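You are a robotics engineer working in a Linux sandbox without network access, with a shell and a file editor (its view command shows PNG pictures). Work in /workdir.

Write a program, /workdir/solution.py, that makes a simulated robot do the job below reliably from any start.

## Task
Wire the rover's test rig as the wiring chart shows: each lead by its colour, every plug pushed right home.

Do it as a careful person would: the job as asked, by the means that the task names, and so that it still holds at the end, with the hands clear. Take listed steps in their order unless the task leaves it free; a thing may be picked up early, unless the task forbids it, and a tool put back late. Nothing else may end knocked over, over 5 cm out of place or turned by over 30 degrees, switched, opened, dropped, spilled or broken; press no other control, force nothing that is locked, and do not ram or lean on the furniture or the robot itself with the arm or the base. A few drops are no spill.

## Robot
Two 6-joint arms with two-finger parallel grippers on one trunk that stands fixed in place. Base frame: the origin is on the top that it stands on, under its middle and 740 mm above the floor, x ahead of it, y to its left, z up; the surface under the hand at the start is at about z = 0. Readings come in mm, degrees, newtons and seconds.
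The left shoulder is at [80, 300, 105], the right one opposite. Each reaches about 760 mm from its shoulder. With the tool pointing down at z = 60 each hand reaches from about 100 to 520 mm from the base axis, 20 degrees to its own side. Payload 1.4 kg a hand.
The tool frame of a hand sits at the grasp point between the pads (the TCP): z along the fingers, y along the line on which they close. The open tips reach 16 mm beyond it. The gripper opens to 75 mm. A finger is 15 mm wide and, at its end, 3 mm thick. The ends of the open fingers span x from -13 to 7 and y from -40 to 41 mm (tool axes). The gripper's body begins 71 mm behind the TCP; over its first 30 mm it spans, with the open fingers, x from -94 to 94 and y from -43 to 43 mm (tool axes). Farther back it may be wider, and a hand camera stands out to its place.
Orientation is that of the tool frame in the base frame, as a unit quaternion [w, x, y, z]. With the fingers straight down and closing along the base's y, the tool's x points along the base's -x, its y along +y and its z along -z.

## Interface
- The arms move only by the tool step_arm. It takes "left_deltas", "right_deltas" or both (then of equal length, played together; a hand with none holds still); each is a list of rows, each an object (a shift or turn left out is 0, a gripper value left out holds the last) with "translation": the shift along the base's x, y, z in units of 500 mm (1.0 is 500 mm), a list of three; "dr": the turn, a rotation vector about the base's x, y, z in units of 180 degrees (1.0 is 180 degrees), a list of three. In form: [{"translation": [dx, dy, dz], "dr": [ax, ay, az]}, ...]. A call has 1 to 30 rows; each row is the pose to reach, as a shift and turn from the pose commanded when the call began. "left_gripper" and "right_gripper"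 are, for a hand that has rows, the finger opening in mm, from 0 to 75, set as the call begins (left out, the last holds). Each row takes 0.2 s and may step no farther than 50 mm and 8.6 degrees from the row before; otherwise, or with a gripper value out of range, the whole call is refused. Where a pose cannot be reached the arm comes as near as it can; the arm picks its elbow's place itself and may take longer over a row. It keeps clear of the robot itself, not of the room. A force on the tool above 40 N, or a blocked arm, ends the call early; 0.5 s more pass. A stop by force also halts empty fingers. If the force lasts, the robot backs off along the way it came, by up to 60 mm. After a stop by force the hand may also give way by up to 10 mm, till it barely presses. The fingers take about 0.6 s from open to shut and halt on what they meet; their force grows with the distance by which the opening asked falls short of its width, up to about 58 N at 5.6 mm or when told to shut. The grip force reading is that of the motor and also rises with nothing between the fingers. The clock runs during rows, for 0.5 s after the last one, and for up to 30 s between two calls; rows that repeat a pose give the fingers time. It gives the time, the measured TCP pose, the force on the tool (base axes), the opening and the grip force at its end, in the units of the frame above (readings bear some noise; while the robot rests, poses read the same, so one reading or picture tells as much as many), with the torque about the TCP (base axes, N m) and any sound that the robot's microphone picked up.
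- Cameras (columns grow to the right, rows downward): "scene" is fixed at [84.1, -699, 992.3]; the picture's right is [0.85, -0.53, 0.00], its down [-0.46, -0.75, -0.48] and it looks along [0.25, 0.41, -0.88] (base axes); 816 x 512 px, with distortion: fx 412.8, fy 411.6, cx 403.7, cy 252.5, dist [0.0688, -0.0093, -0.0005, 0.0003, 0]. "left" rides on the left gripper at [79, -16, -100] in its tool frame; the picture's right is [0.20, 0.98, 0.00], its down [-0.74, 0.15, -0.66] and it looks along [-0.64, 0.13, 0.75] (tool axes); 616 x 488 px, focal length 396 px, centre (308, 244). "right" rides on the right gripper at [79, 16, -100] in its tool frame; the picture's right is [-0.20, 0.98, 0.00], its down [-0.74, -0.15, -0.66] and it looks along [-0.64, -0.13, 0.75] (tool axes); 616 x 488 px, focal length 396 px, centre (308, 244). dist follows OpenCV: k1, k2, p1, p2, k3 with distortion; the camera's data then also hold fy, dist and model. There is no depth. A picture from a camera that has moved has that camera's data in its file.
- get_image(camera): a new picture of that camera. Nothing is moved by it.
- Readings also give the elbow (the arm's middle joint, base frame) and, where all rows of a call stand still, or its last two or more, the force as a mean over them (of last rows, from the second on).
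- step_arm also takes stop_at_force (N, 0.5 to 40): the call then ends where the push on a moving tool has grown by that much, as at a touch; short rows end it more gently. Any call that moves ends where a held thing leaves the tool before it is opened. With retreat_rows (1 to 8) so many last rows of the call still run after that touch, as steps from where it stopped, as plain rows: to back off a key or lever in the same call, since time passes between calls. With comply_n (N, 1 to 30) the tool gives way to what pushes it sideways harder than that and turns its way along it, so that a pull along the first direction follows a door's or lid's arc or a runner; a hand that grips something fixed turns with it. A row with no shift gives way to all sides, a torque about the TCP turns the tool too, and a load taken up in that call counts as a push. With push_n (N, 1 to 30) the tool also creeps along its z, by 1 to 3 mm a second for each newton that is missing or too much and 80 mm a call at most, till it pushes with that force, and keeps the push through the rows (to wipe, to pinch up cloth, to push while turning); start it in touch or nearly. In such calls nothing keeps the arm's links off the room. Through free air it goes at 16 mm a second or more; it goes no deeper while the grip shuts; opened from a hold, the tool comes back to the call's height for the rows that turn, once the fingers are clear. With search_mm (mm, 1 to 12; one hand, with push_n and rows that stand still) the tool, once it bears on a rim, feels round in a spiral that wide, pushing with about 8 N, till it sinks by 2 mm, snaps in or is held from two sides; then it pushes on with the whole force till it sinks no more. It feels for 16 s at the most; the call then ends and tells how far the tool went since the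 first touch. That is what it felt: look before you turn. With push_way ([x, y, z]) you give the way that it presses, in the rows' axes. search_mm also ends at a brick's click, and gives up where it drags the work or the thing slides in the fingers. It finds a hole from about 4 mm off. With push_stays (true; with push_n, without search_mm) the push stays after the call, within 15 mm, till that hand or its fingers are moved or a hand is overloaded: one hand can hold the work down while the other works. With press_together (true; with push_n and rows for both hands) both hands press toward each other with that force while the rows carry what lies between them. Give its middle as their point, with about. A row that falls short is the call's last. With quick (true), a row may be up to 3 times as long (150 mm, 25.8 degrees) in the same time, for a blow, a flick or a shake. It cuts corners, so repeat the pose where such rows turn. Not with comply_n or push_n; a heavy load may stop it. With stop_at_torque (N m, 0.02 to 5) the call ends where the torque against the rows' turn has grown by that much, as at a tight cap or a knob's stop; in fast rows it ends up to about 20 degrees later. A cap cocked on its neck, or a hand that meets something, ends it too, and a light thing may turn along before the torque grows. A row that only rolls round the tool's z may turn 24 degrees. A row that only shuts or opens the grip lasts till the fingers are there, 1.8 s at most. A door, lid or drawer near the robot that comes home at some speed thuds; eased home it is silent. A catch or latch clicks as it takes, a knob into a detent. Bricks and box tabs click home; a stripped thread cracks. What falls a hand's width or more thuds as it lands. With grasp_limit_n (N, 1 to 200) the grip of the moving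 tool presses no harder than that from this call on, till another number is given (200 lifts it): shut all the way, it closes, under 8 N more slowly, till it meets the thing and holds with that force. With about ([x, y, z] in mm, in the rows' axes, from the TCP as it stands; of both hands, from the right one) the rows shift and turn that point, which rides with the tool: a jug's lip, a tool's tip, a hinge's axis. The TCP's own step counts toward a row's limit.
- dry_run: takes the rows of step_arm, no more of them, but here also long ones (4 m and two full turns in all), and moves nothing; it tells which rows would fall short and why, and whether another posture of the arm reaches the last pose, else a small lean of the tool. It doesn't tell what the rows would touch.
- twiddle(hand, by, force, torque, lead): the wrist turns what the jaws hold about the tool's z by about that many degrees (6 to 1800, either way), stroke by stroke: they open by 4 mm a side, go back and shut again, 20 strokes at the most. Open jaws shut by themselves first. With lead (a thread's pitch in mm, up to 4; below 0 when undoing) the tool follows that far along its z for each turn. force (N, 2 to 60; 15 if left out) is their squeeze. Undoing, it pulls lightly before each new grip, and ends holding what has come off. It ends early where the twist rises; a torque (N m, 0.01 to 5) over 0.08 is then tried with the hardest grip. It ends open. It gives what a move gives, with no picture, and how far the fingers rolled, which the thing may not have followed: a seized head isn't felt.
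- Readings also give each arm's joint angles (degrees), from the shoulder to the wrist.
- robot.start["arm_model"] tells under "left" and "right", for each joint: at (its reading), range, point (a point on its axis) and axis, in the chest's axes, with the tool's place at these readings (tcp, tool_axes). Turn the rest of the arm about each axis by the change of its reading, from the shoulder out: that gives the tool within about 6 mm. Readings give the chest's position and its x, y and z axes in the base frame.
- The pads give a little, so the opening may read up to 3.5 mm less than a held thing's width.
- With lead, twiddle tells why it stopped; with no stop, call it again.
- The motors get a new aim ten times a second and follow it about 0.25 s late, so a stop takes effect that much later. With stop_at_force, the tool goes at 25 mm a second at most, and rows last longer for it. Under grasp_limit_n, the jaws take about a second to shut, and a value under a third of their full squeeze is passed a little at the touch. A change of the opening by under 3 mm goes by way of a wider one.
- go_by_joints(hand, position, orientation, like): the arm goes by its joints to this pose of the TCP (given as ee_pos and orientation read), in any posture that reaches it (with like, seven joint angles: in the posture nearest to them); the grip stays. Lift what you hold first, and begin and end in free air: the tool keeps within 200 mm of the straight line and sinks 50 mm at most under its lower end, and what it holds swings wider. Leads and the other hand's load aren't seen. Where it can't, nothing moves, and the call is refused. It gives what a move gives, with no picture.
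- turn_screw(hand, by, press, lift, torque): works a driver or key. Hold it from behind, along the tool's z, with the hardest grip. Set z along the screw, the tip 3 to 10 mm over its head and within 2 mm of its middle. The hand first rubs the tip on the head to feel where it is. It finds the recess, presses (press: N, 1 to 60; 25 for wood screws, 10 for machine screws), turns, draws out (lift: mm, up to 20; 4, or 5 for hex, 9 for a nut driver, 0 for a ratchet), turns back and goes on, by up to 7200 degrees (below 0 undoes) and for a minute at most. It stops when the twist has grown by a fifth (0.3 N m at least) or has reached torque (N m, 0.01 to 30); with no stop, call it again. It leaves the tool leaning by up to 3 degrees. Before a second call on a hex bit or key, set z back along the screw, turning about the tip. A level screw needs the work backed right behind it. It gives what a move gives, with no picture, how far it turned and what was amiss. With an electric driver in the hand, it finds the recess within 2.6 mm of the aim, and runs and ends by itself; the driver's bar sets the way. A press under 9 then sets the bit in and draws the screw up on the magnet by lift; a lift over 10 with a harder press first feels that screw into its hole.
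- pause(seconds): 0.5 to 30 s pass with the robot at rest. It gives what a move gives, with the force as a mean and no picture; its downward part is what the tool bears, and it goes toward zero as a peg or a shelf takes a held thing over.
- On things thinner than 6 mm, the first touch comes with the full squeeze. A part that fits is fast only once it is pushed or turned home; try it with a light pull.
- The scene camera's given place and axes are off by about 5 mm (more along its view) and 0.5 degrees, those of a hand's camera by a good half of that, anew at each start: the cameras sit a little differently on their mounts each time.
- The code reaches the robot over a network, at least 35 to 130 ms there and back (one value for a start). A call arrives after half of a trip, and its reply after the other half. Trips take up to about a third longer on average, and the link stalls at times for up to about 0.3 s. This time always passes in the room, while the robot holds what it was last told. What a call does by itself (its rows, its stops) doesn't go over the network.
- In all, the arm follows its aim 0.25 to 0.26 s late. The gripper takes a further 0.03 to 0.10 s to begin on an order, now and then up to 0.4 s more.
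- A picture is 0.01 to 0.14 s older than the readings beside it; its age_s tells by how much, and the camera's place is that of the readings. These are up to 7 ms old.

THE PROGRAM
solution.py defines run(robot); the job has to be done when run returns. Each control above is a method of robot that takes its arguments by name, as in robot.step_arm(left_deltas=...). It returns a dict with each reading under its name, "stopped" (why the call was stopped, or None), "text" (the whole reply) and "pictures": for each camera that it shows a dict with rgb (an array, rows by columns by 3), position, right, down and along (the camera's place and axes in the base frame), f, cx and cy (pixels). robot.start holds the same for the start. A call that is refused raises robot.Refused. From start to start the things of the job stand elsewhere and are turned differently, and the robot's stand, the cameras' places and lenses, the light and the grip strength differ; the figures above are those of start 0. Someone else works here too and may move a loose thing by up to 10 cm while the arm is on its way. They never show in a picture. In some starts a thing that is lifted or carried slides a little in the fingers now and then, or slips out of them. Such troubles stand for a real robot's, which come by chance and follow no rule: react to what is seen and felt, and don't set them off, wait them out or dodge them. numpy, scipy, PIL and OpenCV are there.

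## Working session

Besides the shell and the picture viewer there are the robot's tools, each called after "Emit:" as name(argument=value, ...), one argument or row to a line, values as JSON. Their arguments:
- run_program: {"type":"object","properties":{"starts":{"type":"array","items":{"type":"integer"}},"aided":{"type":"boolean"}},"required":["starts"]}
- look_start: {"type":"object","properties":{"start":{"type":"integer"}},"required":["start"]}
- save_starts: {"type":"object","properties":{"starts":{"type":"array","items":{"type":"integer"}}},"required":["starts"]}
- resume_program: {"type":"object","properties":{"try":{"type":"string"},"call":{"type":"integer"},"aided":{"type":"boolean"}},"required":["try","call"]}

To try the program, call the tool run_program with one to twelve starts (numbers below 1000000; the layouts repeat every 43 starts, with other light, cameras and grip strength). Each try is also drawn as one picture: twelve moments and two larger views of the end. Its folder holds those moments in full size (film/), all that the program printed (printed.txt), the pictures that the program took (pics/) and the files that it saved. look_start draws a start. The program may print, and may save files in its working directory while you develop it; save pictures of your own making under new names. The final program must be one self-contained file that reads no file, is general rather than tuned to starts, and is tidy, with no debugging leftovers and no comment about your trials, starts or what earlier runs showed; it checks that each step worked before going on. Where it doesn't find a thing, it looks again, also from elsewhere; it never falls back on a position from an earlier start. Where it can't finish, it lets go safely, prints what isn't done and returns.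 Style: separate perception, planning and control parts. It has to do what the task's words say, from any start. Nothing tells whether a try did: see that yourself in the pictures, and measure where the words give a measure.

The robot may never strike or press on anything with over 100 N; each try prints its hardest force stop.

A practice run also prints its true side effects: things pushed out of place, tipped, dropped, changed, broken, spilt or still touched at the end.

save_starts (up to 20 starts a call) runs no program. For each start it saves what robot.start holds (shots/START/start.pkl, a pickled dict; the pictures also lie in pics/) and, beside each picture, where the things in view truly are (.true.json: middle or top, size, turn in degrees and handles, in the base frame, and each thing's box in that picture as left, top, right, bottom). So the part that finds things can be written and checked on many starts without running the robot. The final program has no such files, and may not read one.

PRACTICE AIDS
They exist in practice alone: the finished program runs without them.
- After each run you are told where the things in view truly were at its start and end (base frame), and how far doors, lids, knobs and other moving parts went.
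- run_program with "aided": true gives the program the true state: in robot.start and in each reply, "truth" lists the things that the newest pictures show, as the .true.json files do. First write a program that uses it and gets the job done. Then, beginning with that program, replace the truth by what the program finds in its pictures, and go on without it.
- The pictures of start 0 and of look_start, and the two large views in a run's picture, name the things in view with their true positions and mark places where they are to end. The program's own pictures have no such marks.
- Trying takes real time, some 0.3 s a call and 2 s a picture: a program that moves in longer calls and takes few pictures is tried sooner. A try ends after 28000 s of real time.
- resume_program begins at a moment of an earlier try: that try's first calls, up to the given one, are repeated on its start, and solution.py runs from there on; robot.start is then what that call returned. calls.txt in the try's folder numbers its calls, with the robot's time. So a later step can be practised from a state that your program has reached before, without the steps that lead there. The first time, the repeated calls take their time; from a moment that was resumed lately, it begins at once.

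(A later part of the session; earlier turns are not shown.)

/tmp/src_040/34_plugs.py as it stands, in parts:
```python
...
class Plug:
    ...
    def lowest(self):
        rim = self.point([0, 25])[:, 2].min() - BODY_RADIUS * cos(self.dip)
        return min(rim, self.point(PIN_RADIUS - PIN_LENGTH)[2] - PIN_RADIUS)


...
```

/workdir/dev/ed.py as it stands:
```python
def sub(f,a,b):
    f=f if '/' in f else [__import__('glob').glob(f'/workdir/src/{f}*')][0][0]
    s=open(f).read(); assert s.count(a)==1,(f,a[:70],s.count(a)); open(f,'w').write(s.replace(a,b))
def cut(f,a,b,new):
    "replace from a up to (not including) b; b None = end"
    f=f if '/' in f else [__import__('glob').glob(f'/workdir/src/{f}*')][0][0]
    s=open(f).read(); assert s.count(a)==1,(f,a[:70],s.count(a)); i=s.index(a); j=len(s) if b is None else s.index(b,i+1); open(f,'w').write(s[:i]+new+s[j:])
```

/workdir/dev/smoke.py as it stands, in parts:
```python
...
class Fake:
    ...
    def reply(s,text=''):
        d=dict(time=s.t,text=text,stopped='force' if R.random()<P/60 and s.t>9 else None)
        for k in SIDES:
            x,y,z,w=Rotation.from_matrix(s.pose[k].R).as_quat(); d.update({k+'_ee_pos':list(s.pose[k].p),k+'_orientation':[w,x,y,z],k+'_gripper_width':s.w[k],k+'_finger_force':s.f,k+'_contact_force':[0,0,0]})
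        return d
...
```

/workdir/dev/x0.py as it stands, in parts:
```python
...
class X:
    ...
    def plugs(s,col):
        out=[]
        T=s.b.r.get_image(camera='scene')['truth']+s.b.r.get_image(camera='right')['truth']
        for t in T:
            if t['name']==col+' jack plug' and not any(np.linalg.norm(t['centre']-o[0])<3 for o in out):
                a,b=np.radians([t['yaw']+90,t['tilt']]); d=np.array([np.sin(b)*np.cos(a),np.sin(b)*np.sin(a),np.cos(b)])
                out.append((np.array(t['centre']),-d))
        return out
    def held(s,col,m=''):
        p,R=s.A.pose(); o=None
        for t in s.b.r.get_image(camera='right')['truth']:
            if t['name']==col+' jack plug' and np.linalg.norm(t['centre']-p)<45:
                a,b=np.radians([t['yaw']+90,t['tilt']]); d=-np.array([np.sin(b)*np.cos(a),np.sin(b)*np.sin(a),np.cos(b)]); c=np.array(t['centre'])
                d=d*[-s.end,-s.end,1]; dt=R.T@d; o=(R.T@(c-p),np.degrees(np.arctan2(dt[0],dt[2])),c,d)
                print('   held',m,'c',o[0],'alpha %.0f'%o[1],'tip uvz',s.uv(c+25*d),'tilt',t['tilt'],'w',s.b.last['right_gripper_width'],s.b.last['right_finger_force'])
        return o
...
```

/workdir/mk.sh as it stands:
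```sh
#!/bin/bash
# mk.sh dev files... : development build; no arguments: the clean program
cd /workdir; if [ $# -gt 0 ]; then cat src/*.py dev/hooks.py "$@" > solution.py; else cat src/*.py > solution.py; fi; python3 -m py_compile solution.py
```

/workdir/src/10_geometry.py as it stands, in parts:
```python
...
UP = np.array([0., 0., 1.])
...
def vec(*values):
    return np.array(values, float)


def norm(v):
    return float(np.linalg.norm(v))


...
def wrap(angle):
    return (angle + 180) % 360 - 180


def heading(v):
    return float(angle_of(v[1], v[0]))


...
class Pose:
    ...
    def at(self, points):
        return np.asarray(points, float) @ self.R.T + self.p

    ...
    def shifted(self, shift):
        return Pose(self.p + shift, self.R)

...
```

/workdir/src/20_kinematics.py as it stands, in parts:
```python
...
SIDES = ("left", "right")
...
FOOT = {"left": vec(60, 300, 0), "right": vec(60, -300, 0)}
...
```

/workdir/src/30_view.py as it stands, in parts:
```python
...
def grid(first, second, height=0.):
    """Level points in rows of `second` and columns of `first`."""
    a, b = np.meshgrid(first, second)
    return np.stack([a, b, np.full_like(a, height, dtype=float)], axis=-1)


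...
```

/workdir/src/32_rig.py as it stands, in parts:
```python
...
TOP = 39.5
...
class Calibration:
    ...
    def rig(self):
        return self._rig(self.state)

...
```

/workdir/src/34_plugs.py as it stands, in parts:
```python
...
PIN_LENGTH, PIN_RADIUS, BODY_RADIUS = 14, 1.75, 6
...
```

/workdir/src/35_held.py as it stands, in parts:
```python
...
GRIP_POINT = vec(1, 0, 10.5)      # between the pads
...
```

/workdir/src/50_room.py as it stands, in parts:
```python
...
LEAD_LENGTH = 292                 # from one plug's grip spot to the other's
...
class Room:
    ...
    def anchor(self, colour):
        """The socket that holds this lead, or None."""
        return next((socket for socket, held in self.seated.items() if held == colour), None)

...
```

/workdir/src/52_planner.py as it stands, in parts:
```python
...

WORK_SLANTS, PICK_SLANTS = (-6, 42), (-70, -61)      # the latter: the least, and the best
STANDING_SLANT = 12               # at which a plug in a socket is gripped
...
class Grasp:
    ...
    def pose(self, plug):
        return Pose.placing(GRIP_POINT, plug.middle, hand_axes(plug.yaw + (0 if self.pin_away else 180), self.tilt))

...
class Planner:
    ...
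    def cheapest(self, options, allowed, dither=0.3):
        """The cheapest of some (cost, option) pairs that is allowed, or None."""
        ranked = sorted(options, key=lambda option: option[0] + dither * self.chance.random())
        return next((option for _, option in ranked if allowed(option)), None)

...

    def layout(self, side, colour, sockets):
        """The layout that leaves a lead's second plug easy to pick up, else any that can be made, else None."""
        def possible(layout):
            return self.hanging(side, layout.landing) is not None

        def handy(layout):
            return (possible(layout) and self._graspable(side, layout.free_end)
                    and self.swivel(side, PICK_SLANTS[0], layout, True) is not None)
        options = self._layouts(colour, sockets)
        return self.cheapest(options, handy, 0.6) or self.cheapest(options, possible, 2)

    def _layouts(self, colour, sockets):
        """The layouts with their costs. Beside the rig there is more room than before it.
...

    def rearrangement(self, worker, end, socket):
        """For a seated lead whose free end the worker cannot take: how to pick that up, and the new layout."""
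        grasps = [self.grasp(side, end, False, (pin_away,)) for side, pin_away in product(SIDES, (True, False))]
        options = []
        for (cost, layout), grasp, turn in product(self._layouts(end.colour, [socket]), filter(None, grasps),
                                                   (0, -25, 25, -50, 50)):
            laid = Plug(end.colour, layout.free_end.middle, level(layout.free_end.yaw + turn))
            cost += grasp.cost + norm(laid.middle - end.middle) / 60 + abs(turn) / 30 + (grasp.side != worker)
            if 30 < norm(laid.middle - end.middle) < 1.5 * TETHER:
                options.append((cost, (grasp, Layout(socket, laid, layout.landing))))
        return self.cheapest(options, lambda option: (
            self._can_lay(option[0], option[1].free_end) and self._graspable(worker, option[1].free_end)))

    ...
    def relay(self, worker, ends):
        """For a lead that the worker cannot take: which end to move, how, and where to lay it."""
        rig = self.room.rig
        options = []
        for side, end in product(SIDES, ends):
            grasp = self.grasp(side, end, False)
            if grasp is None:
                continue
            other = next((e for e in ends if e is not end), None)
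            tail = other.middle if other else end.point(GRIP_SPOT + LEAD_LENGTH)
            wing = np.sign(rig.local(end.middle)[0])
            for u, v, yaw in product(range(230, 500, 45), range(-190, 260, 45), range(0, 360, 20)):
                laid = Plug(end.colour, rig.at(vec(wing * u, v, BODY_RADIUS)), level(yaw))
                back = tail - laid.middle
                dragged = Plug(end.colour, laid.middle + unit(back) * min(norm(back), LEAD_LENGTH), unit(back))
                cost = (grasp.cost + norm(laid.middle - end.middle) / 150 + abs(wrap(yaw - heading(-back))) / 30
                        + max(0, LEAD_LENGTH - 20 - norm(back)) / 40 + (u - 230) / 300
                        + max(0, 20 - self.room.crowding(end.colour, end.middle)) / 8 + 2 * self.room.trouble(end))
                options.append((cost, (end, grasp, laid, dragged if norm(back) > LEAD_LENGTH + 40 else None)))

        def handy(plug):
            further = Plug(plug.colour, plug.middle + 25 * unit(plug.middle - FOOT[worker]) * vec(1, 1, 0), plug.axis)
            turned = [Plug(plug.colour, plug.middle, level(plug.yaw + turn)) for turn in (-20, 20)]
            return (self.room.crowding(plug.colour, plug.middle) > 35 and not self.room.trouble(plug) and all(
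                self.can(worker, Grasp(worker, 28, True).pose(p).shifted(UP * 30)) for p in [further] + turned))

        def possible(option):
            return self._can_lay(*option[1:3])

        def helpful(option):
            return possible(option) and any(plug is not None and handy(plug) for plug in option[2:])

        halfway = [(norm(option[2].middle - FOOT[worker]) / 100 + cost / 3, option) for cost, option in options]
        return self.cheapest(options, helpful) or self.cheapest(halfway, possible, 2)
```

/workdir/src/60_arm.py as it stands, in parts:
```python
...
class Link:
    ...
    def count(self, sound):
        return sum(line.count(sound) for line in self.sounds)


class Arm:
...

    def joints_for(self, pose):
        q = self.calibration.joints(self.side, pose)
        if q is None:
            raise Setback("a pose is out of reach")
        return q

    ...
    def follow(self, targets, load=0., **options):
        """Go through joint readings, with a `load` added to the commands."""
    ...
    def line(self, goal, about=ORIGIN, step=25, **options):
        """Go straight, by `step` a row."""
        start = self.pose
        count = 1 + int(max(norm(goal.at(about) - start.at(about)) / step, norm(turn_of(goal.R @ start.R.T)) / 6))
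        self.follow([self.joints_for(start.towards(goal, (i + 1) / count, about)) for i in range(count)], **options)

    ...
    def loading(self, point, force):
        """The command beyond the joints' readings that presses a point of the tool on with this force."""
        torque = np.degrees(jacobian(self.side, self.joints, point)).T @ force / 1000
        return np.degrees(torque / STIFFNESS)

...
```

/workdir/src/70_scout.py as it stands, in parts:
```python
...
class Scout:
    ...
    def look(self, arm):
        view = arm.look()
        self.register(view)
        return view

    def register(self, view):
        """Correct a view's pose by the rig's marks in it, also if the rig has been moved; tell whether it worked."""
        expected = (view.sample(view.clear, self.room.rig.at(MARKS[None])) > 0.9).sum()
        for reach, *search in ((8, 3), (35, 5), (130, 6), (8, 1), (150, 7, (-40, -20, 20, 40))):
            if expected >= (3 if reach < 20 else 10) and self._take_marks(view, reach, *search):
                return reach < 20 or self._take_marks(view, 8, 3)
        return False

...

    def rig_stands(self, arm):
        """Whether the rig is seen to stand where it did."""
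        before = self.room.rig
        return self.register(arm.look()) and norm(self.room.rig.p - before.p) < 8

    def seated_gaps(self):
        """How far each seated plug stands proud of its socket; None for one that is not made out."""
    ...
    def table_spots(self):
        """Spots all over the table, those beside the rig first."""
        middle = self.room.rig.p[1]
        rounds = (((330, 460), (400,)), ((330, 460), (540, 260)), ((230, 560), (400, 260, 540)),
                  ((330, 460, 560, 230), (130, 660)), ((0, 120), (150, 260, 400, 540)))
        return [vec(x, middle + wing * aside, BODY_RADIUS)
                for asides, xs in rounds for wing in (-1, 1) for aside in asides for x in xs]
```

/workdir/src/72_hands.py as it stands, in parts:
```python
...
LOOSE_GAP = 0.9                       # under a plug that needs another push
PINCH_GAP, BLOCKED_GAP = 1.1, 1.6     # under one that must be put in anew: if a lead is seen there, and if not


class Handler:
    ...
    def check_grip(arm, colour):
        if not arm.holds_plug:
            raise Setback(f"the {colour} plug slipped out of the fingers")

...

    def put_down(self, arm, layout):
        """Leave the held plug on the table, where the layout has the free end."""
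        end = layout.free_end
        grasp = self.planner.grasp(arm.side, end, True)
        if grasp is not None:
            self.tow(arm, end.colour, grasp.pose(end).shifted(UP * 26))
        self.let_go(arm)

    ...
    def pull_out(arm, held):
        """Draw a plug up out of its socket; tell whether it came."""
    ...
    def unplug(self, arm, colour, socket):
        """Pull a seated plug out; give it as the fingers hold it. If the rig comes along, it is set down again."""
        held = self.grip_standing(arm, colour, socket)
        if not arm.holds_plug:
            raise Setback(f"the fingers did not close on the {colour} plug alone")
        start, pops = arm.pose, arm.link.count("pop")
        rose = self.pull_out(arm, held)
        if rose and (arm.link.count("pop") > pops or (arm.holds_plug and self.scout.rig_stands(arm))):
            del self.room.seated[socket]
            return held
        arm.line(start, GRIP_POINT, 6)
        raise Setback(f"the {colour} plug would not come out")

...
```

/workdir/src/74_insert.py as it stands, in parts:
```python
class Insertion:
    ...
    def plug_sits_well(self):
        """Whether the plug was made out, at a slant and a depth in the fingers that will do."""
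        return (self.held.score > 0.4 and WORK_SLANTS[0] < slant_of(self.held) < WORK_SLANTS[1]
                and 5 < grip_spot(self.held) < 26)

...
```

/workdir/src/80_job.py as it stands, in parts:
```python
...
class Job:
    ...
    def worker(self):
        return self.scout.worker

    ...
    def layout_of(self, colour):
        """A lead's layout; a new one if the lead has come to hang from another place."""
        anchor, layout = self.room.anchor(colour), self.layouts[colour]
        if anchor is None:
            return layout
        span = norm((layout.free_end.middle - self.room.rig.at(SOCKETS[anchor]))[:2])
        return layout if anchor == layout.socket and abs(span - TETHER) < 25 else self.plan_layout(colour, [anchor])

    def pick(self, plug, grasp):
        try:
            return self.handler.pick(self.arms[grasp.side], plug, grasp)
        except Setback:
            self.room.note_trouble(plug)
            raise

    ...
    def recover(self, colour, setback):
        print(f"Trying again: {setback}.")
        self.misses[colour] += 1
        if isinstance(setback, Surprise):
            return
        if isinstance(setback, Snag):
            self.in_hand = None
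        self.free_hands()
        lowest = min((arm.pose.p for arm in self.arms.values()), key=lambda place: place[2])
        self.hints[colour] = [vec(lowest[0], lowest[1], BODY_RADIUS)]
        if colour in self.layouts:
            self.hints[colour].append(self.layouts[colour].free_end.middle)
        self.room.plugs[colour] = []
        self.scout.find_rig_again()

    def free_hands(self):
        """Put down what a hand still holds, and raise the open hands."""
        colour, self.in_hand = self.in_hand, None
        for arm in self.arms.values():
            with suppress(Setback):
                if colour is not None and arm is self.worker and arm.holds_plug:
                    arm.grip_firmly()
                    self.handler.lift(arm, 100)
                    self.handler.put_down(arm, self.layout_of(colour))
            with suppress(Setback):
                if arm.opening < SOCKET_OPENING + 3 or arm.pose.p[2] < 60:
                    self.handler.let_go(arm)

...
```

```bash
cd /workdir; for b in 040 041 042 043 044 045 046 047 048; do n=$(ls -d runs/${b}_* 2>/dev/null | wc -l); echo -n "$b n=$n: "; for d in runs/${b}_*; do grep -ho 't[0-9]* w[0-9]*' $d/log.txt 2>/dev/null | tail -1 | tr '\n' ';'; done; echo; done; grep -h " sits " runs/04[5-8]*/log.txt | awk '{print $3,$5,$7,$9,$13}' | sort -k2 -n | awk '$2>22 || $2<-2 || $1=="False" || $4>10.5'; grep -h " sits " runs/04[5-8]*/log.txt | wc -l
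```

```text
040 n=1: t w;
041 n=0: 
042 n=12: t969 w1580;t648 w1011;t955 w1623;t537 w873;t626 w1071;t708 w1282;t1989 w3520;t362 w531;t1943 w3693;t691 w1044;t52 w79;t83 w131;
043 n=12: t2129 w4518;t1476 w2640;t1412 w2757;t1888 w3281;t1832 w3607;t2310 w4118;t2070 w4410;t1432 w2954;t2299 w4535;t1702 w3067;t2856 w5385;t1791 w3798;
044 n=12: t80 w133;t1769 w3566;t3012 w5920;t2537 w4949;t2710 w5506;t2086 w4291;t2406 w4916;t2385 w4965;t1793 w3846;t2179 w4322;t2144 w3596;t3414 w6074;
045 n=1: 
046 n=12: t2360 w4975;t1752 w4177;t1947 w4225;t2174 w4725;t1612 w3554;t2057 w4448;t1977 w4436;t1958 w4117;t1705 w3728;t1613 w3574;t1984 w4764;t1822 w3290;
047 n=12: t1722 w3541;t1571 w3080;t1919 w3708;t1870 w3407;t2393 w4452;t2214 w5263;t1939 w3651;t1660 w2978;t1479 w2929;t1836 w3553;t2255 w5127;t1819 w3515;
048 n=12: t1727 w4240;t2061 w4385;t1569 w3780;t1714 w4333;t1389 w3466;t1584 w3963;t1609 w4148;t1828 w4452;t1694 w4390;t2548 w5332;t1407 w3761;t1534 w4159;
False -24.5 8.8 4.4 0.47
False -24.2 9.6 4.2 0.43
False -23.9 8.6 4.4 0.46
False -9.8 14.5 9.0 0.65
False -8.0 10.8 6.9 0.84
False -8.0 4.5 7.0 0.86
False -8.0 9.4 7.5 0.84
False -7.6 4.7 6.8 0.70
False -7.0 6.3 7.8 0.86
False -7.0 7.3 14.7 0.86
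False -6.2 17.4 11.1 0.79
False -6.1 8.2 7.6 0.84
True -5.5 7.9 7.9 0.84
True -4.9 9.2 8.0 0.87
True -4.6 7.8 7.4 0.82
False -4.5 3.5 7.4 0.72
True -4.5 10.9 7.6 0.85
True -4.1 6.7 9.3 0.53
True -4.0 5.1 8.5 0.84
True -3.8 8.0 8.4 0.78
True -3.6 8.5 6.9 0.93
True -3.5 6.5 8.7 0.76
True -3.1 5.4 8.6 0.93
True -2.8 10.9 7.8 0.81
True -2.8 7.3 7.6 0.69
True -2.7 10.0 7.9 0.78
True -2.6 14.0 8.8 0.89
True -2.6 8.4 8.0 0.90
True -2.5 9.5 8.1 0.86
True -2.4 8.5 8.1 0.80
True -2.3 10.4 7.7 0.88
False -0.7 22.2 8.3 0.34
True 0.0 15.1 13.6 0.85
Trying the plug badly t1095
Trying the plug badly t1230
Trying the plug badly t1493
Trying the plug badly t1628
Trying the plug badly t1638
Trying the plug badly t170
Trying the plug badly t1794
Trying the plug badly t183
Trying the plug badly t1923
Trying the plug badly t2084
Trying the plug badly t346
Trying the plug badly t352
Trying the plug badly t359
Trying the plug badly t401
Trying the plug badly t980
in the plug badly 
in the plug badly 
True 0.2 16.7 12.7 0.86
True 1.1 19.4 11.4 0.64
True 1.2 18.3 12.4 0.82
True 1.7 16.0 13.9 0.85
False 1.8 9.3 11.0 0.37
True 3.8 16.8 13.4 0.93
True 3.9 17.6 10.7 0.84
True 6.2 11.1 10.7 0.93
True 7.6 9.4 12.0 0.88
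True 7.7 10.1 10.9 0.90
True 10.0 12.5 10.8 0.63
True 10.2 17.7 11.1 0.89
True 10.4 13.7 10.6 0.82
True 11.1 10.9 11.0 0.84
True 11.5 12.0 11.9 0.87
True 11.8 20.6 14.1 0.74
True 12.0 11.4 11.5 0.77
True 12.2 10.2 12.1 0.81
True 12.3 9.8 10.7 0.90
True 12.5 11.3 12.6 0.84
True 12.7 15.4 11.0 0.93
True 12.8 8.7 12.0 0.63
True 13.2 12.1 11.7 0.96
True 13.4 20.1 12.1 0.73
True 13.8 12.7 11.9 0.91
True 13.8 13.6 11.5 0.74
True 14.0 13.4 11.0 0.74
True 14.0 18.4 12.5 0.86
True 14.3 12.6 12.0 0.88
True 14.4 13.7 10.9 0.96
True 14.5 12.1 11.0 0.79
True 14.7 15.0 10.8 0.96
True 14.8 14.4 11.7 0.88
True 15.0 12.7 12.9 0.84
True 15.0 14.3 11.1 0.91
True 15.2 13.0 12.1 0.97
True 15.3 13.5 11.3 0.84
True 15.3 13.7 11.4 0.82
True 15.4 14.0 11.7 0.98
True 15.4 15.5 10.6 0.96
True 15.5 12.0 12.2 0.61
True 15.7 12.1 12.6 0.96
True 15.7 13.3 12.6 0.95
True 15.7 8.5 12.5 0.75
True 15.9 15.9 11.5 0.93
True 15.9 18.5 10.8 0.92
True 16.0 14.7 11.4 0.91
True 16.1 13.2 12.5 0.90
True 16.1 13.7 12.5 0.79
True 16.2 14.2 11.1 0.96
True 16.3 13.6 12.7 0.91
True 18.7 13.1 11.8 0.70
True 21.4 16.7 11.5 0.95
True 25.0 13.8 3.3 0.49
True 35.7 16.6 -3.8 0.41
True 39.2 10.4 7.3 0.52
True 39.5 20.0 13.2 0.93
False 44.0 5.6 4.2 0.40
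False 44.9 6.2 0.6 0.38
False 46.2 6.1 2.2 0.40
False 49.2 9.3 -0.8 0.43
False 49.6 9.7 17.8 0.46
False 50.2 14.0 6.8 0.50
False 51.7 14.1 7.8 0.46
False 52.3 14.1 6.9 0.45
False 54.3 14.5 6.8 0.45
False 54.8 20.6 13.4 0.43
False 55.1 8.2 1.7 0.44
False 56.2 11.7 13.5 0.45
False 59.4 12.5 6.4 0.49
False 61.2 7.8 23.3 0.51
False 61.9 7.7 18.6 0.48
False 62.2 12.7 13.9 0.55
False 62.5 12.7 14.0 0.51
403
```

```bash
cd /workdir && grep -h -A12 "> unplug" runs/04[5-8]*/log.txt | grep -E "unplug|press 1.0|heard|rig stands|SETBACK" | cut -c1-120 | head -120; grep -n -B25 -A6 "> lay_out_anew" runs/048_start24/log.txt | cut -c1-170 | head -70; cat src/34_plugs.py | sed -n 1,156p
```

```text
[2] > unplug right yellow 7
[13]   SETBACK in unplug the yellow plug has left socket TILT SENSOR
[13]   SETBACK in reseat the yellow plug has left socket TILT SENSOR
[13] SETBACK the yellow plug has left socket TILT SENSOR
[362] > unplug left green 3
[370]   SETBACK in unplug the green plug has left socket D
[370]   SETBACK in lay_out_anew the green plug has left socket D
[370]   SETBACK in rearrange the green plug has left socket D
[1345] > unplug left blue 4
[1359]       press 1.0 3 step 0.4 depth -17.4 w 10.9 F [1.2, -1.7, -5.5] turn [ 0.1 -0.   0.2]
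[1360]       press 1.0 7 step 0.8 depth -18.2 w 10.9 F [3.0, -1.1, -7.8] turn [-0.1  0.2 -0.3]
[1361]       press 1.0 11 step 1.9 depth -20.1 w 10.9 F [-4.5, 1.8, -11.7] turn [0.1 0.1 0.2]
[1362]    ! heard: pop
[1362]       press 1.0 15 step 19.0 depth -39.1 w 10.9 F [-1.5, 1.7, -4.2] turn [-2.5 -0.6 -0.2]
[1363]   < unplug blue[ 1.  0. 10.] rig[ 250. -111.] y0 d-78 s1.00 1s
[530] > unplug left white 2
[543]       press 1.0 3 step 0.5 depth -19.8 w 11.0 F [-1.4, -0.2, -8.8] turn [ 0.  -0.1  0.1]
[544]       press 1.0 7 step 0.4 depth -20.2 w 11.0 F [-1.8, -1.6, -11.7] turn [-0.2 -0.  -0. ]
[545]    ! heard: pop
[545]       press 1.0 11 step 16.6 depth -36.8 w 11.0 F [-1.3, -0.8, -4.4] turn [-1.4 -2.4  0. ]
[546]   < unplug white[ 1.  0. 10.] rig[  72. -285.] y0 d-78 s1.00 1s
[618] > unplug left white 2
[632]       press 1.0 3 step 0.4 depth -18.0 w 11.1 F [1.1, -0.5, -4.4] turn [ 0.  -0.1 -0.1]
[633]       press 1.0 7 step 4.6 depth -22.5 w 11.1 F [-1.6, -0.5, -8.3] turn [-0.5 -0.4 -0.1]
[634]    ! heard: pop
[634]       press 1.0 11 step 10.3 depth -32.9 w 11.1 F [-3.6, 0.7, -4.6] turn [-0.9 -1.4  0.1]
[635]   < unplug white[ 1.  0. 10.] rig[  72. -286.] y0 d-78 s1.00 1s
[650]   SETBACK in reseat the white plug sits badly in the fingers
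[650]   SETBACK in reseat the white plug sits badly in the fingers
[939] > unplug left red 5
[952]       press 1.0 3 step 0.3 depth -17.8 w 10.6 F [-2.4, -1.6, -5.5] turn [-0. -0. -0.]
[953]       press 1.0 7 step 0.2 depth -18.0 w 10.6 F [-0.3, -1.5, -7.2] turn [-0. -0. -0.]
[954]       press 1.0 11 step 2.8 depth -20.8 w 10.6 F [0.6, -0.7, -13.7] turn [-0.  -0.   0.1]
[955]    ! heard: pop
[955]       press 1.0 15 step 23.5 depth -44.4 w 10.6 F [-0.4, 0.3, -2.7] turn [ 0.8 -4.6 -0.1]
[956]   < unplug red[ 1.  0. 10.] rig[  73. -286.] y0 d-78 s1.00 1s
[602] > unplug right white 2
[610]       press 1.0 3 step 0.9 depth -18.0 w 11.2 F [-1.7, -0.2, -9.7] turn [ 0.1 -0.  -0.2]
[611]    ! heard: pop
[611]       press 1.0 7 step 12.4 depth -30.4 w 11.2 F [-1.0, 1.2, -4.4] turn [ 0.4 -1.2  0. ]
[612]   < unplug white[ 1.  0. 10.] rig[-135. -303.] y0 d-78 s1.00 1s
[1193] > unplug right white 2
[1208]   SETBACK in unplug the right arm was stopped: stopped in row 2 (right hand): the force on the tool passed its li
[1208]   SETBACK in reseat the right arm was stopped: stopped in row 2 (right hand): the force on the tool passed its li
[1220] > unplug right white 2
[1231]       press 1.0 3 step 0.7 depth -19.2 w 10.9 F [0.5, -0.5, -8.4] turn [ 0.1 -0.  -0.1]
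[1232]    ! heard: pop
[1232]       press 1.0 7 step 11.2 depth -30.3 w 10.9 F [0.2, -1.8, -3.5] turn [ 0.8 -1.5 -0. ]
[1233]   < unplug white[ 1.  0. 10.] rig[-136. -303.] y0 d-78 s1.00 1s
[1363] > unplug right white 2
[1373]       press 1.0 3 step 0.4 depth -17.7 w 10.6 F [0.0, -1.0, -8.1] turn [ 0. -0.  0.]
[1374]       press 1.0 7 step 0.4 depth -18.1 w 10.6 F [1.7, -1.2, -9.9] turn [ 0.1 -0.  -0.1]
[1375]    ! heard: pop
[1375]       press 1.0 11 step 17.3 depth -35.4 w 10.6 F [-0.9, -1.6, -2.7] turn [ 1.1 -2.7  0.1]
[1376]   < unplug white[ 1.  0. 10.] rig[-136. -303.] y0 d-78 s1.00 1s
[829] > unplug right red 1
[838]       press 1.0 3 step 1.3 depth -18.2 w 11.1 F [-0.7, -0.1, -7.8] turn [ 0.  -0.  -0.1]
[839]       press 1.0 7 step 4.9 depth -23.1 w 11.1 F [-0.1, 0.1, -8.6] turn [ 0.1 -0.1  0. ]
[840]    ! heard: pop
[840]       press 1.0 11 step 20.4 depth -43.5 w 11.0 F [-0.5, 0.7, -4.2] turn [ 2.6 -3.3 -0. ]
[841]   < unplug red[ 1.  0. 10.] rig[ -79. -284.] y0 d-78 s1.00 1s
[874] > unplug right red 1
[888]       press 1.0 3 step 0.4 depth -18.6 w 11.1 F [-2.0, -4.0, -11.2] turn [ 0.   0.  -0.1]
[889]       press 1.0 7 step 2.4 depth -21.0 w 11.1 F [-0.2, -3.7, -12.0] turn [-0. -0.  0.]
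[890]    ! heard: pop
[890]       press 1.0 11 step 18.7 depth -39.7 w 11.1 F [0.1, -1.7, -3.0] turn [ 1.9 -1.1 -0. ]
[891]   < unplug red[ 1.  0. 10.] rig[-200. -147.] y0 d-78 s1.00 1s
[961] > unplug right red 1
[974]       press 1.0 3 step 0.5 depth -15.4 w 11.0 F [-3.0, -3.6, -11.0] turn [-0.  0. -0.]
[975]       press 1.0 7 step 1.8 depth -17.2 w 11.0 F [-1.1, -3.8, -12.2] turn [0.1 0.1 0. ]
[976]    ! heard: pop
[976]       press 1.0 11 step 17.9 depth -35.1 w 11.0 F [-1.0, -0.9, -3.1] turn [ 1.7 -1.1 -0.1]
[977]   < unplug red[ 1.  0. 10.] rig[-200. -147.] y0 d-78 s1.00 1s
[1018]    ! heard: snap
[277] > unplug right yellow 7
[288]       press 1.0 3 step 0.7 depth -16.7 w 11.2 F [-3.0, -1.4, -9.2] turn [ 0.  -0.1 -0. ]
[289]       press 1.0 7 step 1.0 depth -17.7 w 11.2 F [-2.7, -0.7, -12.8] turn [ 0.1 -0.1  0. ]
[290]    ! heard: pop
[290]       press 1.0 11 step 23.9 depth -41.5 w 11.2 F [1.5, 1.0, -2.0] turn [ 1.5 -2.6  0.1]
[291]   < unplug yellow[ 1.  0. 10.] rig[-153. -270.] y0 d-78 s1.00 1s
[328]    ! heard: snap
[1048] > unplug right red 5
[1057]       press 1.0 3 step 0.7 depth -16.0 w 11.3 F [-6.6, -6.2, -7.6] turn [0. 0. 0.]
[1058]       press 1.0 7 step 2.5 depth -18.5 w 11.3 F [-6.9, -5.9, -11.3] turn [ 0.   0.1 -0.1]
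[1059]       press 1.0 11 step 3.0 depth -21.5 w 11.3 F [-1.1, -0.5, -12.4] turn [0.1 0.  0.1]
[1060]    ! heard: pop
[1060]       press 1.0 15 step 45.0 depth -66.5 w 11.3 F [-0.3, -1.3, -3.3] turn [ 4.4 -4.5 -0.2]
[1061]   < unplug red[ 1.  0. 10.] rig[-165. -254.] y0 d-78 s1.00 1s
[1078]       press 1.0 3 step 6.7 depth -33.6 w 11.3 F [-0.2, -1.2, -5.2] turn [ 0.7 -0.9 -0.1]
[1139] > unplug right red 1
[1152]       press 1.0 3 step 0.5 depth -17.9 w 11.4 F [1.7, -1.8, -10.1] turn [ 0.1 -0.1 -0.1]
[1153]       press 1.0 7 step 0.7 depth -18.6 w 11.4 F [0.9, -3.5, -12.5] turn [ 0.1 -0.1 -0.1]
[1154]       press 1.0 11 step 2.2 depth -20.8 w 11.3 F [0.5, -1.4, -12.9] turn [ 0.1 -0.1 -0.1]
[1155]    ! heard: pop
[1155]       press 1.0 15 step 28.8 depth -49.6 w 11.3 F [0.9, -1.7, -2.9] turn [ 3.5 -3.2  0.4]
[1156]   < unplug red[ 1.  0. 10.] rig[-168. -247.] y0 d-78 s1.00 1s
[584] > unplug left white 2
[597]       press 1.0 3 step 0.5 depth -16.4 w 10.8 F [-1.9, -0.3, -9.6] turn [-0.   0.   0.1]
[598]       press 1.0 7 step 0.3 depth -16.7 w 10.8 F [-0.1, -0.2, -12.2] turn [-0.  0.  0.]
[599]    ! heard: pop
[599]       press 1.0 11 step 16.7 depth -33.4 w 10.8 F [-1.2, -0.5, -3.3] turn [-0.5 -1.7  0.1]
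[600]   < unplug white[ 1.  0. 10.] rig[ 268. -218.] y0 d-78 s1.00 1s
[629]    ! heard: snap
[1163] > unplug left red 5
[1165]   SETBACK in unplug socket LEFT MOTOR could not be made out
[1165]   SETBACK in lay_out_anew socket LEFT MOTOR could not be made out
[123] > unplug left yellow 0
[134]       press 1.0 3 step 1.3 depth -15.9 w 11.2 F [-2.0, -0.1, -10.0] turn [ 0. -0. -0.]
[135]       press 1.0 7 step 2.2 depth -18.1 w 11.2 F [-2.0, 0.3, -13.7] turn [ 0.   0.  -0.1]
[136]    ! heard: pop
[136]       press 1.0 11 step 17.8 depth -35.9 w 11.2 F [-1.2, -1.0, -3.2] turn [-1.7 -2.3 -0.1]
[137]   < unplug yellow[ 1.  0. 10.] rig[ 124. -281.] y0 d-78 s1.00 1s
[167]    ! heard: snap
[996] > unplug left blue 4
[1009]       press 1.0 3 step 1.6 depth -18.0 w 10.9 F [1.6, -1.6, -7.8] turn [-0.3 -0.  -0. ]
[1010]       press 1.0 7 step 0.5 depth -18.5 w 10.9 F [1.2, 0.5, -11.4] turn [-0.3 -0.1 -0.2]
[1011]       press 1.0 11 step 3.1 depth -21.6 w 10.9 F [-0.7, 0.7, -13.8] turn [-0.3 -0.1 -0. ]
[1012]    ! heard: pop
[1012]       press 1.0 15 step 33.3 depth -54.9 w 10.9 F [-1.4, 1.3, -3.1] turn [-4.4 -4.4  0. ]
[1013]   < unplug blue[ 1.  0. 10.] rig[ 120. -276.] y0 d-78 s1.00 1s
144-[603]       press -1.0 3 step 4.2 depth 5.5 w 10.8 F [8.8, 5.3, 5.1] turn [-0.   0.1 -0.2]
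145-[604]       press -1.0 7 step 1.5 depth 7.0 w 10.8 F [6.2, 2.0, 8.6] turn [ 0.3 -0.3 -0.2]
146-[605]    ! heard: snap
147-[605]       press -1.0 11 step 5.8 depth 12.8 w 10.8 F [1.2, -0.1, 13.8] turn [-0.2 -0.2 -0.1]
148-[606]       press -1.0 15 step 0.5 depth 13.3 w 10.8 F [4.7, 2.6, 21.4] turn [ 0.  -0.3  0. ]
149-[607]     PUSH True red LEFT MOTOR slant 1.4 s 14.2 x 7.5 y 0.4 sc 0.88 t858 w2195 c48
150-[610]     gap LEFT MOTOR red 0.5 true y0.0 y0.0 r0.0 w0.0 g0.0 g0.0
151-[614] search [red[245. 122.   5.] rig[-324.   -3.] y92 d-4 s0.99]
152-[614] search [red[245. 122.   5.] rig[-324.   -3.] y92 d-4 s0.99]
153-[614] > pick right red[245. 122.   5.] rig[-324.   -3.] y92 d-4 s0.99 G(right t34 away)
154-[626]   < pick [red[246. 122.   6.] rig[-325.   -1.] y91 d-0 s0.87 G(right t28 away)] 1s
155-[626]   swivel S([-135.  -41.    0.] y5 a-62 t35)
156-[642]    ! stopped stopped in row 4 (right hand): the held thing left the tool; the commanded pose is now the measured one
157-[644]    grip 0.0 27.3 at [227.1 -67.1  30.3]
158-[644] ** Trying again: the red plug slipped out of the fingers. t912 w2289 c50
159-[649] rig [ 278.3 -200.9    0. ] -85
160-[654] search [red[184. -53.  13.] rig[-156.  -80.] y-104 d23 s0.83]
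161-[654] search [red[184. -53.  13.] rig[-156.  -80.] y-104 d23 s0.83]
162-[654] > rearrange red[184. -53.  13.] rig[-156.  -80.] y-104 d23 s0.83 5
163-[654] > pick right red[184. -53.  13.] rig[-156.  -80.] y-104 d23 s0.83 G(right t7 toward)
164-[657]   SETBACK in pick the red plug lies out of reach
165-[657]   SETBACK in rearrange the red plug lies out of reach
166-[657] ** Trying again: the red plug lies out of reach. t933 w2318 c52
167-[657] search [red[183. -67.   8.] rig[-142.  -82.] y50 d7 s0.99]
168-[657] search [red[183. -67.   8.] rig[-142.  -82.] y50 d7 s0.99]
169:[657] > lay_out_anew red 5
170-[657] > unplug right red 5
171-[674]       press 1.0 3 step 0.8 depth -16.4 w 11.3 F [-3.5, -1.5, -10.0] turn [ 0.  0. -0.]
172-[675]       press 1.0 7 step 0.5 depth -16.9 w 11.3 F [-2.3, -1.5, -12.4] turn [ 0.1 -0.1  0. ]
173-[676]       press 1.0 11 step 2.4 depth -19.3 w 11.4 F [-1.4, 0.6, -13.5] turn [ 0.2 -0.1 -0.1]
174-[677]       press 1.0 15 step 9.9 depth -29.2 w 11.4 F [-0.8, -1.4, -13.4] turn [ 0.4 -0.8  0.2]
175-[679]    rig stands True
# ======================================================================================
# Perception: loose plugs
# ======================================================================================
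# Places on a plug are told by their distance behind the body's front face.

COLOURS = ("red", "green", "blue", "yellow", "white")
PIN_LENGTH, PIN_RADIUS, BODY_RADIUS = 14, 1.75, 6
GRIP_SPOT = 16
# Stretches of a plug's outline: place, radius, and angle round from where the pin shows.
STRETCHES = [[(s, r, way * 90) for s, r in stretch] for way in (-1, 1) for stretch in (
    ((2, 6), (9, 6), (16, 6), (23, 6)), ((30.5, 3.3), (34, 2.8), (39, 1.65), (44, 1.65)))]
OUTLINE = np.vstack(STRETCHES + [[(0.3, 6, angle) for angle in (-50, -32, 32, 50)]])
# The blend of logarithms of red, green and blue in which a colour stands out by about one.
BLENDS = {"red": (2.5, -2.5, 0), "green": (-3, 3, 0), "blue": (-2, 0, 2), "yellow": (0.5, 2, -2.5), "white": (0, 0, 4)}


@dataclass(eq=False)
class Plug:
    """Where a plug is to be gripped, and the way its pin points."""
    colour: str
    middle: np.ndarray
    axis: np.ndarray
    score: float = 0.

    def point(self, behind):
        return self.middle + np.multiply.outer(GRIP_SPOT - np.asarray(behind, float), self.axis)

    @property
    def tip(self):
        return self.point(-PIN_LENGTH)

    @property
    def yaw(self):
        return heading(self.axis)

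    @property
    def dip(self):
        return float(np.degrees(np.arcsin(np.clip(-self.axis[2], -1, 1))))


def plug_axis(yaw, dip):
    return np.stack([cos(yaw) * cos(dip), sin(yaw) * cos(dip), -sin(dip)], axis=-1)


def resting_height(dip):
    """How high the grip spot is of a plug that rests on its body or on its pin."""
    on_body = BODY_RADIUS * cos(dip) + np.maximum(GRIP_SPOT * sin(dip), (GRIP_SPOT - 25) * sin(dip))
    return np.maximum(on_body, PIN_RADIUS + (GRIP_SPOT + PIN_LENGTH - PIN_RADIUS) * sin(dip))


def ramp(values, low, high):
    return np.clip((values - low) / (high - low), 0, 1)


def surroundings(view):
    """The picture with small things and the gripper painted over."""
    small, clear = (cv2.resize(image, None, fx=0.25, fy=0.25, interpolation=cv2.INTER_AREA)
                    for image in (view.rgb, view.clear))
    hidden = cv2.dilate((clear < 1).astype(np.uint8), np.ones((3, 3)))
    filled = cv2.inpaint(small.astype(np.uint8), hidden, 3, cv2.INPAINT_TELEA)
    return cv2.resize(cv2.medianBlur(filled, 19), view.grey.shape[::-1]).astype(np.float32)


def colour_map(view, colour):
    """How surely each pixel shows this colour. White is a narrow thing, of no other colour, that is bright in blue."""
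    if not view.maps:
        red, green, blue = view.light.transpose(2, 0, 1)
        ground_red, _, ground_blue = np.log(surroundings(view) + 6).transpose(2, 0, 1)
        shade = np.clip(ground_red - ground_blue - 0.55, 0, 0.45)
        warm, cool = red - 0.3 * shade - green, blue + 0.7 * shade - green
        maps = [ramp(warm, 0.42, 0.8), ramp(-np.maximum(warm, cool), 0.02, 0.22),
                ramp(cool - warm, 0, 0.3) * ramp(cool, 0, 0.12),
                ramp(-cool, 0.8, 1.2) * ramp(warm, -0.15, 0) * ramp(warm, 0.65, 0.5)]
        plain = (1 - np.max(maps, axis=0)) * view.clear
        ground = cv2.morphologyEx(np.where(plain > 0.5, blue, blue.max()), cv2.MORPH_OPEN,
                                  cv2.getStructuringElement(cv2.MORPH_ELLIPSE, (45, 45)))
        maps.append(ramp(blue - ground, 0.05, 0.2) * plain)
        view.maps = {name: (share * view.clear).astype(np.float32) for name, share in zip(COLOURS, maps)}
    return view.maps[colour]


def shows(view, plug):
    return view.sample(view.clear, plug.point([[-3, 4, 12, 20, 28, 36]])).min() > 0.5


def outline_contrast(view, colour, middles, axes, gap):
    """For each of many placings of a plug, how plainly each stretch of its outline shows, from 0 to 1."""
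    behind, radius, angle = OUTLINE.T[:, :, None]
    axes, sight = axes[:, None], units(middles - view.camera.p)[:, None]
    aside = units(np.cross(sight, axes))
    ahead, squash = np.cross(aside, sight), np.abs((sight * axes).sum(axis=2, keepdims=True))
    edges = middles[:, None] + (GRIP_SPOT - behind) * axes + radius * (sin(angle) * aside + cos(angle) * squash * ahead)
    outward = np.where(np.abs(angle) == 90, sin(angle) * aside, ahead) * gap
    blend = view.light @ np.float32(BLENDS[colour])
    steps = view.sample(blend, edges - outward) - view.sample(blend, edges + outward)
    shown = np.tanh(np.maximum(steps, 0)) * view.sample(view.clear, edges + outward)
    coloured = view.sample(colour_map(view, colour), edges - outward * np.minimum(radius, 2.5) / gap)
    return shown.reshape(len(middles), -1, 4).mean(axis=2) * ramp(coloured.mean(axis=1, keepdims=True), 0.2, 0.8)


def likeness(contrasts):
    """A plug shows all round its outline."""
    return np.sqrt(contrasts.mean(axis=1) * np.sort(contrasts, axis=1)[:, :2].mean(axis=1)) * (
        0.6 + 0.4 * ramp(contrasts[:, -1], 0, 0.5))


def fit_plug(views, plug, tethered):
    """Fit a plug that rests on the table to its pictures; the last picture is trusted to be placed right."""
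    eye, chance = views[-1].camera.p, np.random.default_rng(0)
    frame = np.array([level(plug.yaw), level(plug.yaw + 90), unit(plug.middle - eye)])
    usual_dip, dip_doubt = (15, 30) if tethered else (0, 3)
    mean, spread = np.zeros(8), np.diag(vec(3, 2, 6, 6, 12 if tethered else 1, 2, 2, 2) ** 2)
    for gap in (2.5, 2, 1.6, 1.3, 1, 0.8, 0.8, 0.8, 0.8, 0.8):
        tries = chance.multivariate_normal(mean, spread, 500)
        middles, dips = plug.middle + tries[:, :3] @ frame, plug.dip + tries[:, 4]
        axes = plug_axis(plug.yaw + tries[:, 3], dips)
        doubts = np.c_[(middles[:, 2] - resting_height(dips)) / 8, (dips - usual_dip) / dip_doubt, tries[:, 5:] / 3]
        scores = sum(outline_contrast(view, plug.colour, middles + tries[:, 5:] * (view is not views[-1]), axes, gap)
                     .mean(axis=1) for view in views) - 0.01 * (doubts ** 2).sum(axis=1)
        best = tries[np.argsort(-scores)[:50]]
        mean, spread = best.mean(axis=0), 1.3 * np.cov(best.T)
    middle, axis = plug.middle + mean[:3] @ frame, plug_axis(plug.yaw + mean[3], plug.dip + mean[4])
    score = likeness(outline_contrast(views[-1], plug.colour, middle[None], axis[None], 1))[0]
    return Plug(plug.colour, middle, axis, float(score))


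def find_plugs(view, colour, is_open, tethered):
    """The loose plugs of a colour in a picture, best first; `is_open` tells where one can lie."""
    blob = cv2.morphologyEx((colour_map(view, colour) > 0.5).astype(np.uint8), cv2.MORPH_CLOSE, np.ones((9, 9)))
    thickness = cv2.distanceTransform(blob, cv2.DIST_L2, 5)
    pixels = np.argwhere(thickness > 2)[:, ::-1]
    spots = view.on_level(pixels, BODY_RADIUS)
    distances = np.linalg.norm(spots - view.camera.p, axis=1)
    kept = (distances < 480) & (np.abs(thickness[thickness > 2] * distances / view.f - 7) < 4) & is_open(spots)
    pixels = pixels[kept][np.unique(np.round(spots[kept] / 2.2), axis=0, return_index=True)[1]]
    if not len(pixels):
        return []
    rough = []
    for yaw, dip in product(range(0, 360, 12), (0, 22, 42) if tethered else (0,)):
        middles, axis = view.on_level(pixels, resting_height(dip)), plug_axis(yaw, dip)
        sideways = np.abs(units(middles - view.camera.p) @ axis) < 0.86
        scores = likeness(outline_contrast(view, colour, middles, axis[None], 2.5)) * sideways
        rough += [Plug(colour, middles[i], axis, scores[i]) for i in np.nonzero(scores > 0.3)[0]]
    found = distinct((fit_plug([view], plug, tethered) for plug in distinct(rough, 90)[:8]), 180)
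    return [plug for plug in found if plug.score > (0.6 if colour == "white" else 0.4)]


def distinct(plugs, turn):
    """The best of each cluster of plugs that lie together and within a turn of each other, best first."""
    kept = []
    for plug in sorted(plugs, key=lambda plug: -plug.score):
        if all(norm((plug.middle - other.middle)[:2]) > 14 or abs(wrap(plug.yaw - other.yaw)) > turn for other in kept):
            kept.append(plug)
    return kept
```

```bash
cd /workdir && cp -r src old/src048 && cd dev && cat > e49.py <<'EOF'
from ed import *
sub('52','WORK_SLANTS, PICK_SLANTS = (-6, 42)','WORK_SLANTS, PICK_SLANTS = (-6, 28)')
sub('74','return (self.held.score > 0.4 and WORK_SLANTS[0]','return (self.held.score > 0.3 and WORK_SLANTS[0]')
# unplugging
sub('70','''    def rig_stands(self, arm):
        """Whether the rig is seen to stand where it did."""
        before = self.room.rig
        return self.register(arm.look()) and norm(self.room.rig.p - before.p) < 8

''','')
sub('60','''    def joints_for(self, pose):
''','''    @property
    def burden(self):
        """The force that pulls the tool down, with the joints' friction in it."""
        return -self.link.reply[self.side + "_contact_force"][2]

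    def joints_for(self, pose):
''')
sub('72','''        """Pull a seated plug out; give it as the fingers hold it. If the rig comes along, it is set down again."""
''','''        """Pull a seated plug out; give it as the fingers hold it.

        If the rig comes along, it is set down again, and the next pull is a jerk that leaves it behind.
        """
''')
sub('72','''        rose = self.pull_out(arm, held)
        if rose and (arm.link.count("pop") > pops or (arm.holds_plug and self.scout.rig_stands(arm))):
            del self.room.seated[socket]
            return held
        arm.line(start, GRIP_POINT, 6)
        raise Setback''','''        for jerk in (0, 14, 22):
            if jerk:
                arm.follow([arm.joints_for(start.shifted(UP * 22))], load=arm.loading(GRIP_POINT, UP * jerk))
            else:
                self.pull_out(arm, held)
            risen = arm.pose.at(held.tip)[2] > TOP and arm.holds_plug
            if arm.link.count("pop") > pops or (risen and arm.burden < RIG_BURDEN):
                del self.room.seated[socket]
                return held
            arm.line(start, GRIP_POINT, 6)
            self.check_grip(arm, colour)
        raise Setback''')
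sub('72','''if a lead is seen there, and if not
''','''if a lead is seen there, and if not
RIG_BURDEN = 8.5                      # a hand that bears more than this has lifted the rig with the plug
''')
# relaying
sub('52','''        for side, end in product(SIDES, ends):
            grasp = self.grasp(side, end, False)
''','''        for side, end, pin_away in product(SIDES, ends, (True, False)):
            grasp = self.grasp(side, end, False, (pin_away,))
''')
sub('52','''                options.append((cost, (end, grasp, laid, dragged if norm(back) > LEAD_LENGTH + 40 else None)))
''','''                follows = other is not None and norm(back) > LEAD_LENGTH + 40
                options.append((cost, (end, grasp, laid, dragged if follows else None)))
''')
sub('52','''        halfway = [(norm(option[2].middle - FOOT[worker]) / 100 + cost / 3, option) for cost, option in options]
''','''        def awkwardness(grasp, laid):
            out = laid.middle - FOOT[worker]
            return abs(norm(out) - 280) / 100 + (grasp.side == worker) * abs(wrap(laid.yaw - heading(out))) / 20

        halfway = [(awkwardness(*option[1:3]) + cost / 3, option) for cost, option in options]
''')
# putting down
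sub('52','''    def layout(self, side, colour, sockets):
        """The layout that leaves a lead's second plug easy to pick up, else any that can be made, else None."""
''','''    def layout(self, side, colour, sockets):
        """The layout that leaves a lead's second plug easy to pick up, else any that can be made, else None."""
''')
sub('52','''    def rearrangement(self, worker, end, socket):
''','''    def place_beside(self, side, other_end, sockets):
        """How a plug of a loose lead is put down, so that it lies apart from the other one and does not drag it."""
        options = [(cost / 4 + abs(norm(layout.free_end.middle - other_end.middle) - 170) / 20, layout.free_end)
                   for cost, layout in self._layouts(other_end.colour, sockets)]
        return self.cheapest(options, lambda plug: self.grasp(side, plug, True) is not None) or other_end

    def rearrangement(self, worker, end, socket):
''')
sub('72','''    def put_down(self, arm, layout):
        """Leave the held plug on the table, where the layout has the free end."""
        end = layout.free_end
''','''    def put_down(self, arm, end):
        """Leave the held plug on the table, lying like this one."""
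''')
sub('80','''                    self.handler.put_down(arm, self.layout_of(colour))
''','''                    self.handler.put_down(arm, self.resting_place(colour))
''')
sub('80','''        anchor, layout = self.room.anchor(colour), self.layouts[colour]
        if anchor is None:
            return layout
        span =''','''        anchor, layout = self.room.anchor(colour), self.layouts[colour]
        span =''')
sub('80','''        """A lead's layout; a new one if the lead has come to hang from another place."""''','''        """A seated lead's layout; a new one if the lead has come to hang from another place."""''')
sub('80','''    def pick(self, plug, grasp):
''','''    def resting_place(self, colour):
        """Where a held plug can be put down."""
        if self.room.anchor(colour) is None:
            return self.planner.place_beside(self.worker.side, self.layouts[colour].free_end, self.wiring[colour])
        return self.layout_of(colour).free_end

    def pick(self, plug, grasp):
''')
# searching
sub('80','''        self.hints[colour] = [vec(lowest[0], lowest[1], BODY_RADIUS)]
        if colour in self.layouts:
            self.hints[colour].append(self.layouts[colour].free_end.middle)
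        self.room.plugs[colour] = []
''','''        ends = self.room.plugs[colour] + ([self.layouts[colour].free_end] if colour in self.layouts else [])
        earlier = self.hints[colour][:3]
        self.hints[colour] = [vec(lowest[0], lowest[1], BODY_RADIUS), *(end.middle for end in ends), *earlier]
        self.room.plugs[colour] = []
''')
sub('70','''        return [vec(x, middle + wing * aside, BODY_RADIUS)
                for asides, xs in rounds for wing in (-1, 1) for aside in asides for x in xs]
''','''        likely = [vec(x, middle + wing * aside, BODY_RADIUS)
                  for asides, xs in rounds for wing in (-1, 1) for aside in asides for x in xs]
        return likely + list(grid(np.arange(60, 600, 120), np.arange(-780, 781, 120), BODY_RADIUS).reshape(-1, 3))
''')
EOF
python3 e49.py && sed -i '/rig_stands/d' tr.py && cd .. && ./mk.sh && python3 dev/lint.py; cat dev/lib.py | head -50; grep -n "def grid" -A5 src/10*; sed -n 1,30p src/32_rig.py; grep -n "JOINT_M" src/20*; grep -c "search \[\]" runs/04[78]*/log.txt | grep -v ":0"
```

```text
undefined set()
unused []
attrs {'as_rotvec', 'discard', 'from_matrix', 'from_quat', 'default_rng', 'as_matrix', 'Refused', 'multivariate_normal'}
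long [] 2591
import glob,pickle,sys,time,json; sys.path.insert(0,'/workdir'); from mont import mont
for f in sorted(glob.glob('/workdir/src/*.py')): exec(compile(open(f).read(),f,'exec'))
np.set_printoptions(precision=2,suppress=True,linewidth=200)
def bgr(v,g=1.): return np.ascontiguousarray(np.clip(v.rgb[:,:,::-1]*g,0,255).astype('u1'))
def draw(im,v,p,col=(0,255,0),txt=''):
    px=np.clip(v.project(p.point([-14,0,16,28,46])),-999,2000).astype(int); cv2.line(im,px[0],px[-1],col,1); cv2.circle(im,px[0],2,(0,0,255),-1); cv2.circle(im,px[1],2,(255,0,0),-1)
    a=unit(np.cross(p.axis,p.middle-v.camera.p))
    for w in(-1,1): cv2.polylines(im,[(v.project(p.point([0,25,28,28,36,36,46])+np.outer([6,6,4.5,3.6,2.55,1.65,1.65],a)*w)*8).astype('i4')],False,col,1,cv2.LINE_AA,3)
    cv2.putText(im,txt,px[2]+[14,0],0,.45,col,1)
def loadview(f):
    d=pickle.load(open(f,'rb')); v=View(dict(rgb=cv2.imdecode(d['rgb'],1),f=d['f'],cx=d['centre'][0]+.5,cy=d['centre'][1]+.5),d['side'],d['joints'],Pose(*d['mount']),d['opening']); v.tool=Pose(*d['tool']); v.d=d; v.rig=Calibration._rig(d['state']); return v
def V(a):
    "run_start:call, or batch/start:call -> the last view at or before that call"
    r,c=a.split(':'); r=r.replace('/','_start'); fs=[f for f in sorted(glob.glob(f'/workdir/runs/0{r}/views/*.pkl')) if int(f[-8:-4])<=int(c)]; return loadview(fs[-1])
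# ======================================================================================
# Perception: the rig
# ======================================================================================
# The rig's frame lies on the table under the hub's middle socket: x along the hub from A
# to E, y from the hub to the devices.

TOP = 39.5
PLATE_TOP = 15.5
PLATE_HALF, PLATE_FRONT, PLATE_BACK = 170, -41, 160
RIG_MIDDLE = vec(0, (PLATE_FRONT + PLATE_BACK) / 2, 0)
HUB_HALF, HUB_FRONT, HUB_BACK = 95, -28, 15
SOCKETS = np.array([[(i - 2) * pitch, row, TOP] for pitch, row in ((36, 0), (66, 82)) for i in range(5)])
HUB = range(5)
SOCKET_NAMES = ("A", "B", "C", "D", "E", "LEFT MOTOR", "RANGE SENSOR", "TILT SENSOR", "LIGHT STRIP", "RIGHT MOTOR")
LABELS = np.array([s + vec(0, -17, 0) for s in SOCKETS[:5]]
                  + [s + vec(half, -17, 0) for s in SOCKETS[5:] for half in (-9, 9)])
MARKS = np.vstack([SOCKETS, LABELS])
RING_RADIUS = 2.55
CELL = 0.5
LABEL_GRID = grid(np.arange(-9, 9.1, CELL), np.arange(-8, 8.1, CELL))


def ring_score(grey):
    """How much each cell of a top view looks like the middle of a socket's bright ring."""
    def mean(image, weights):
        return cv2.filter2D(image, -1, (weights / weights.sum()).astype(np.float32))
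    cells = grid(*[np.arange(-7, 7.1, CELL)] * 2)
    radius, angle = np.linalg.norm(cells, axis=2), angle_of(cells[..., 1], cells[..., 0])
    light = np.log(grey + 12)
    contrasts = []
13:JOINT_MIN = vec(-148, -88, 2, -88, 2, -118)
14:JOINT_MAX = vec(173, 118, 175, 88, 178, 118)
runs/047_start15/log.txt:1
runs/047_start19/log.txt:2
runs/047_start28/log.txt:1
runs/047_start8/log.txt:1
runs/048_start25/log.txt:2
runs/048_start38/log.txt:7
```

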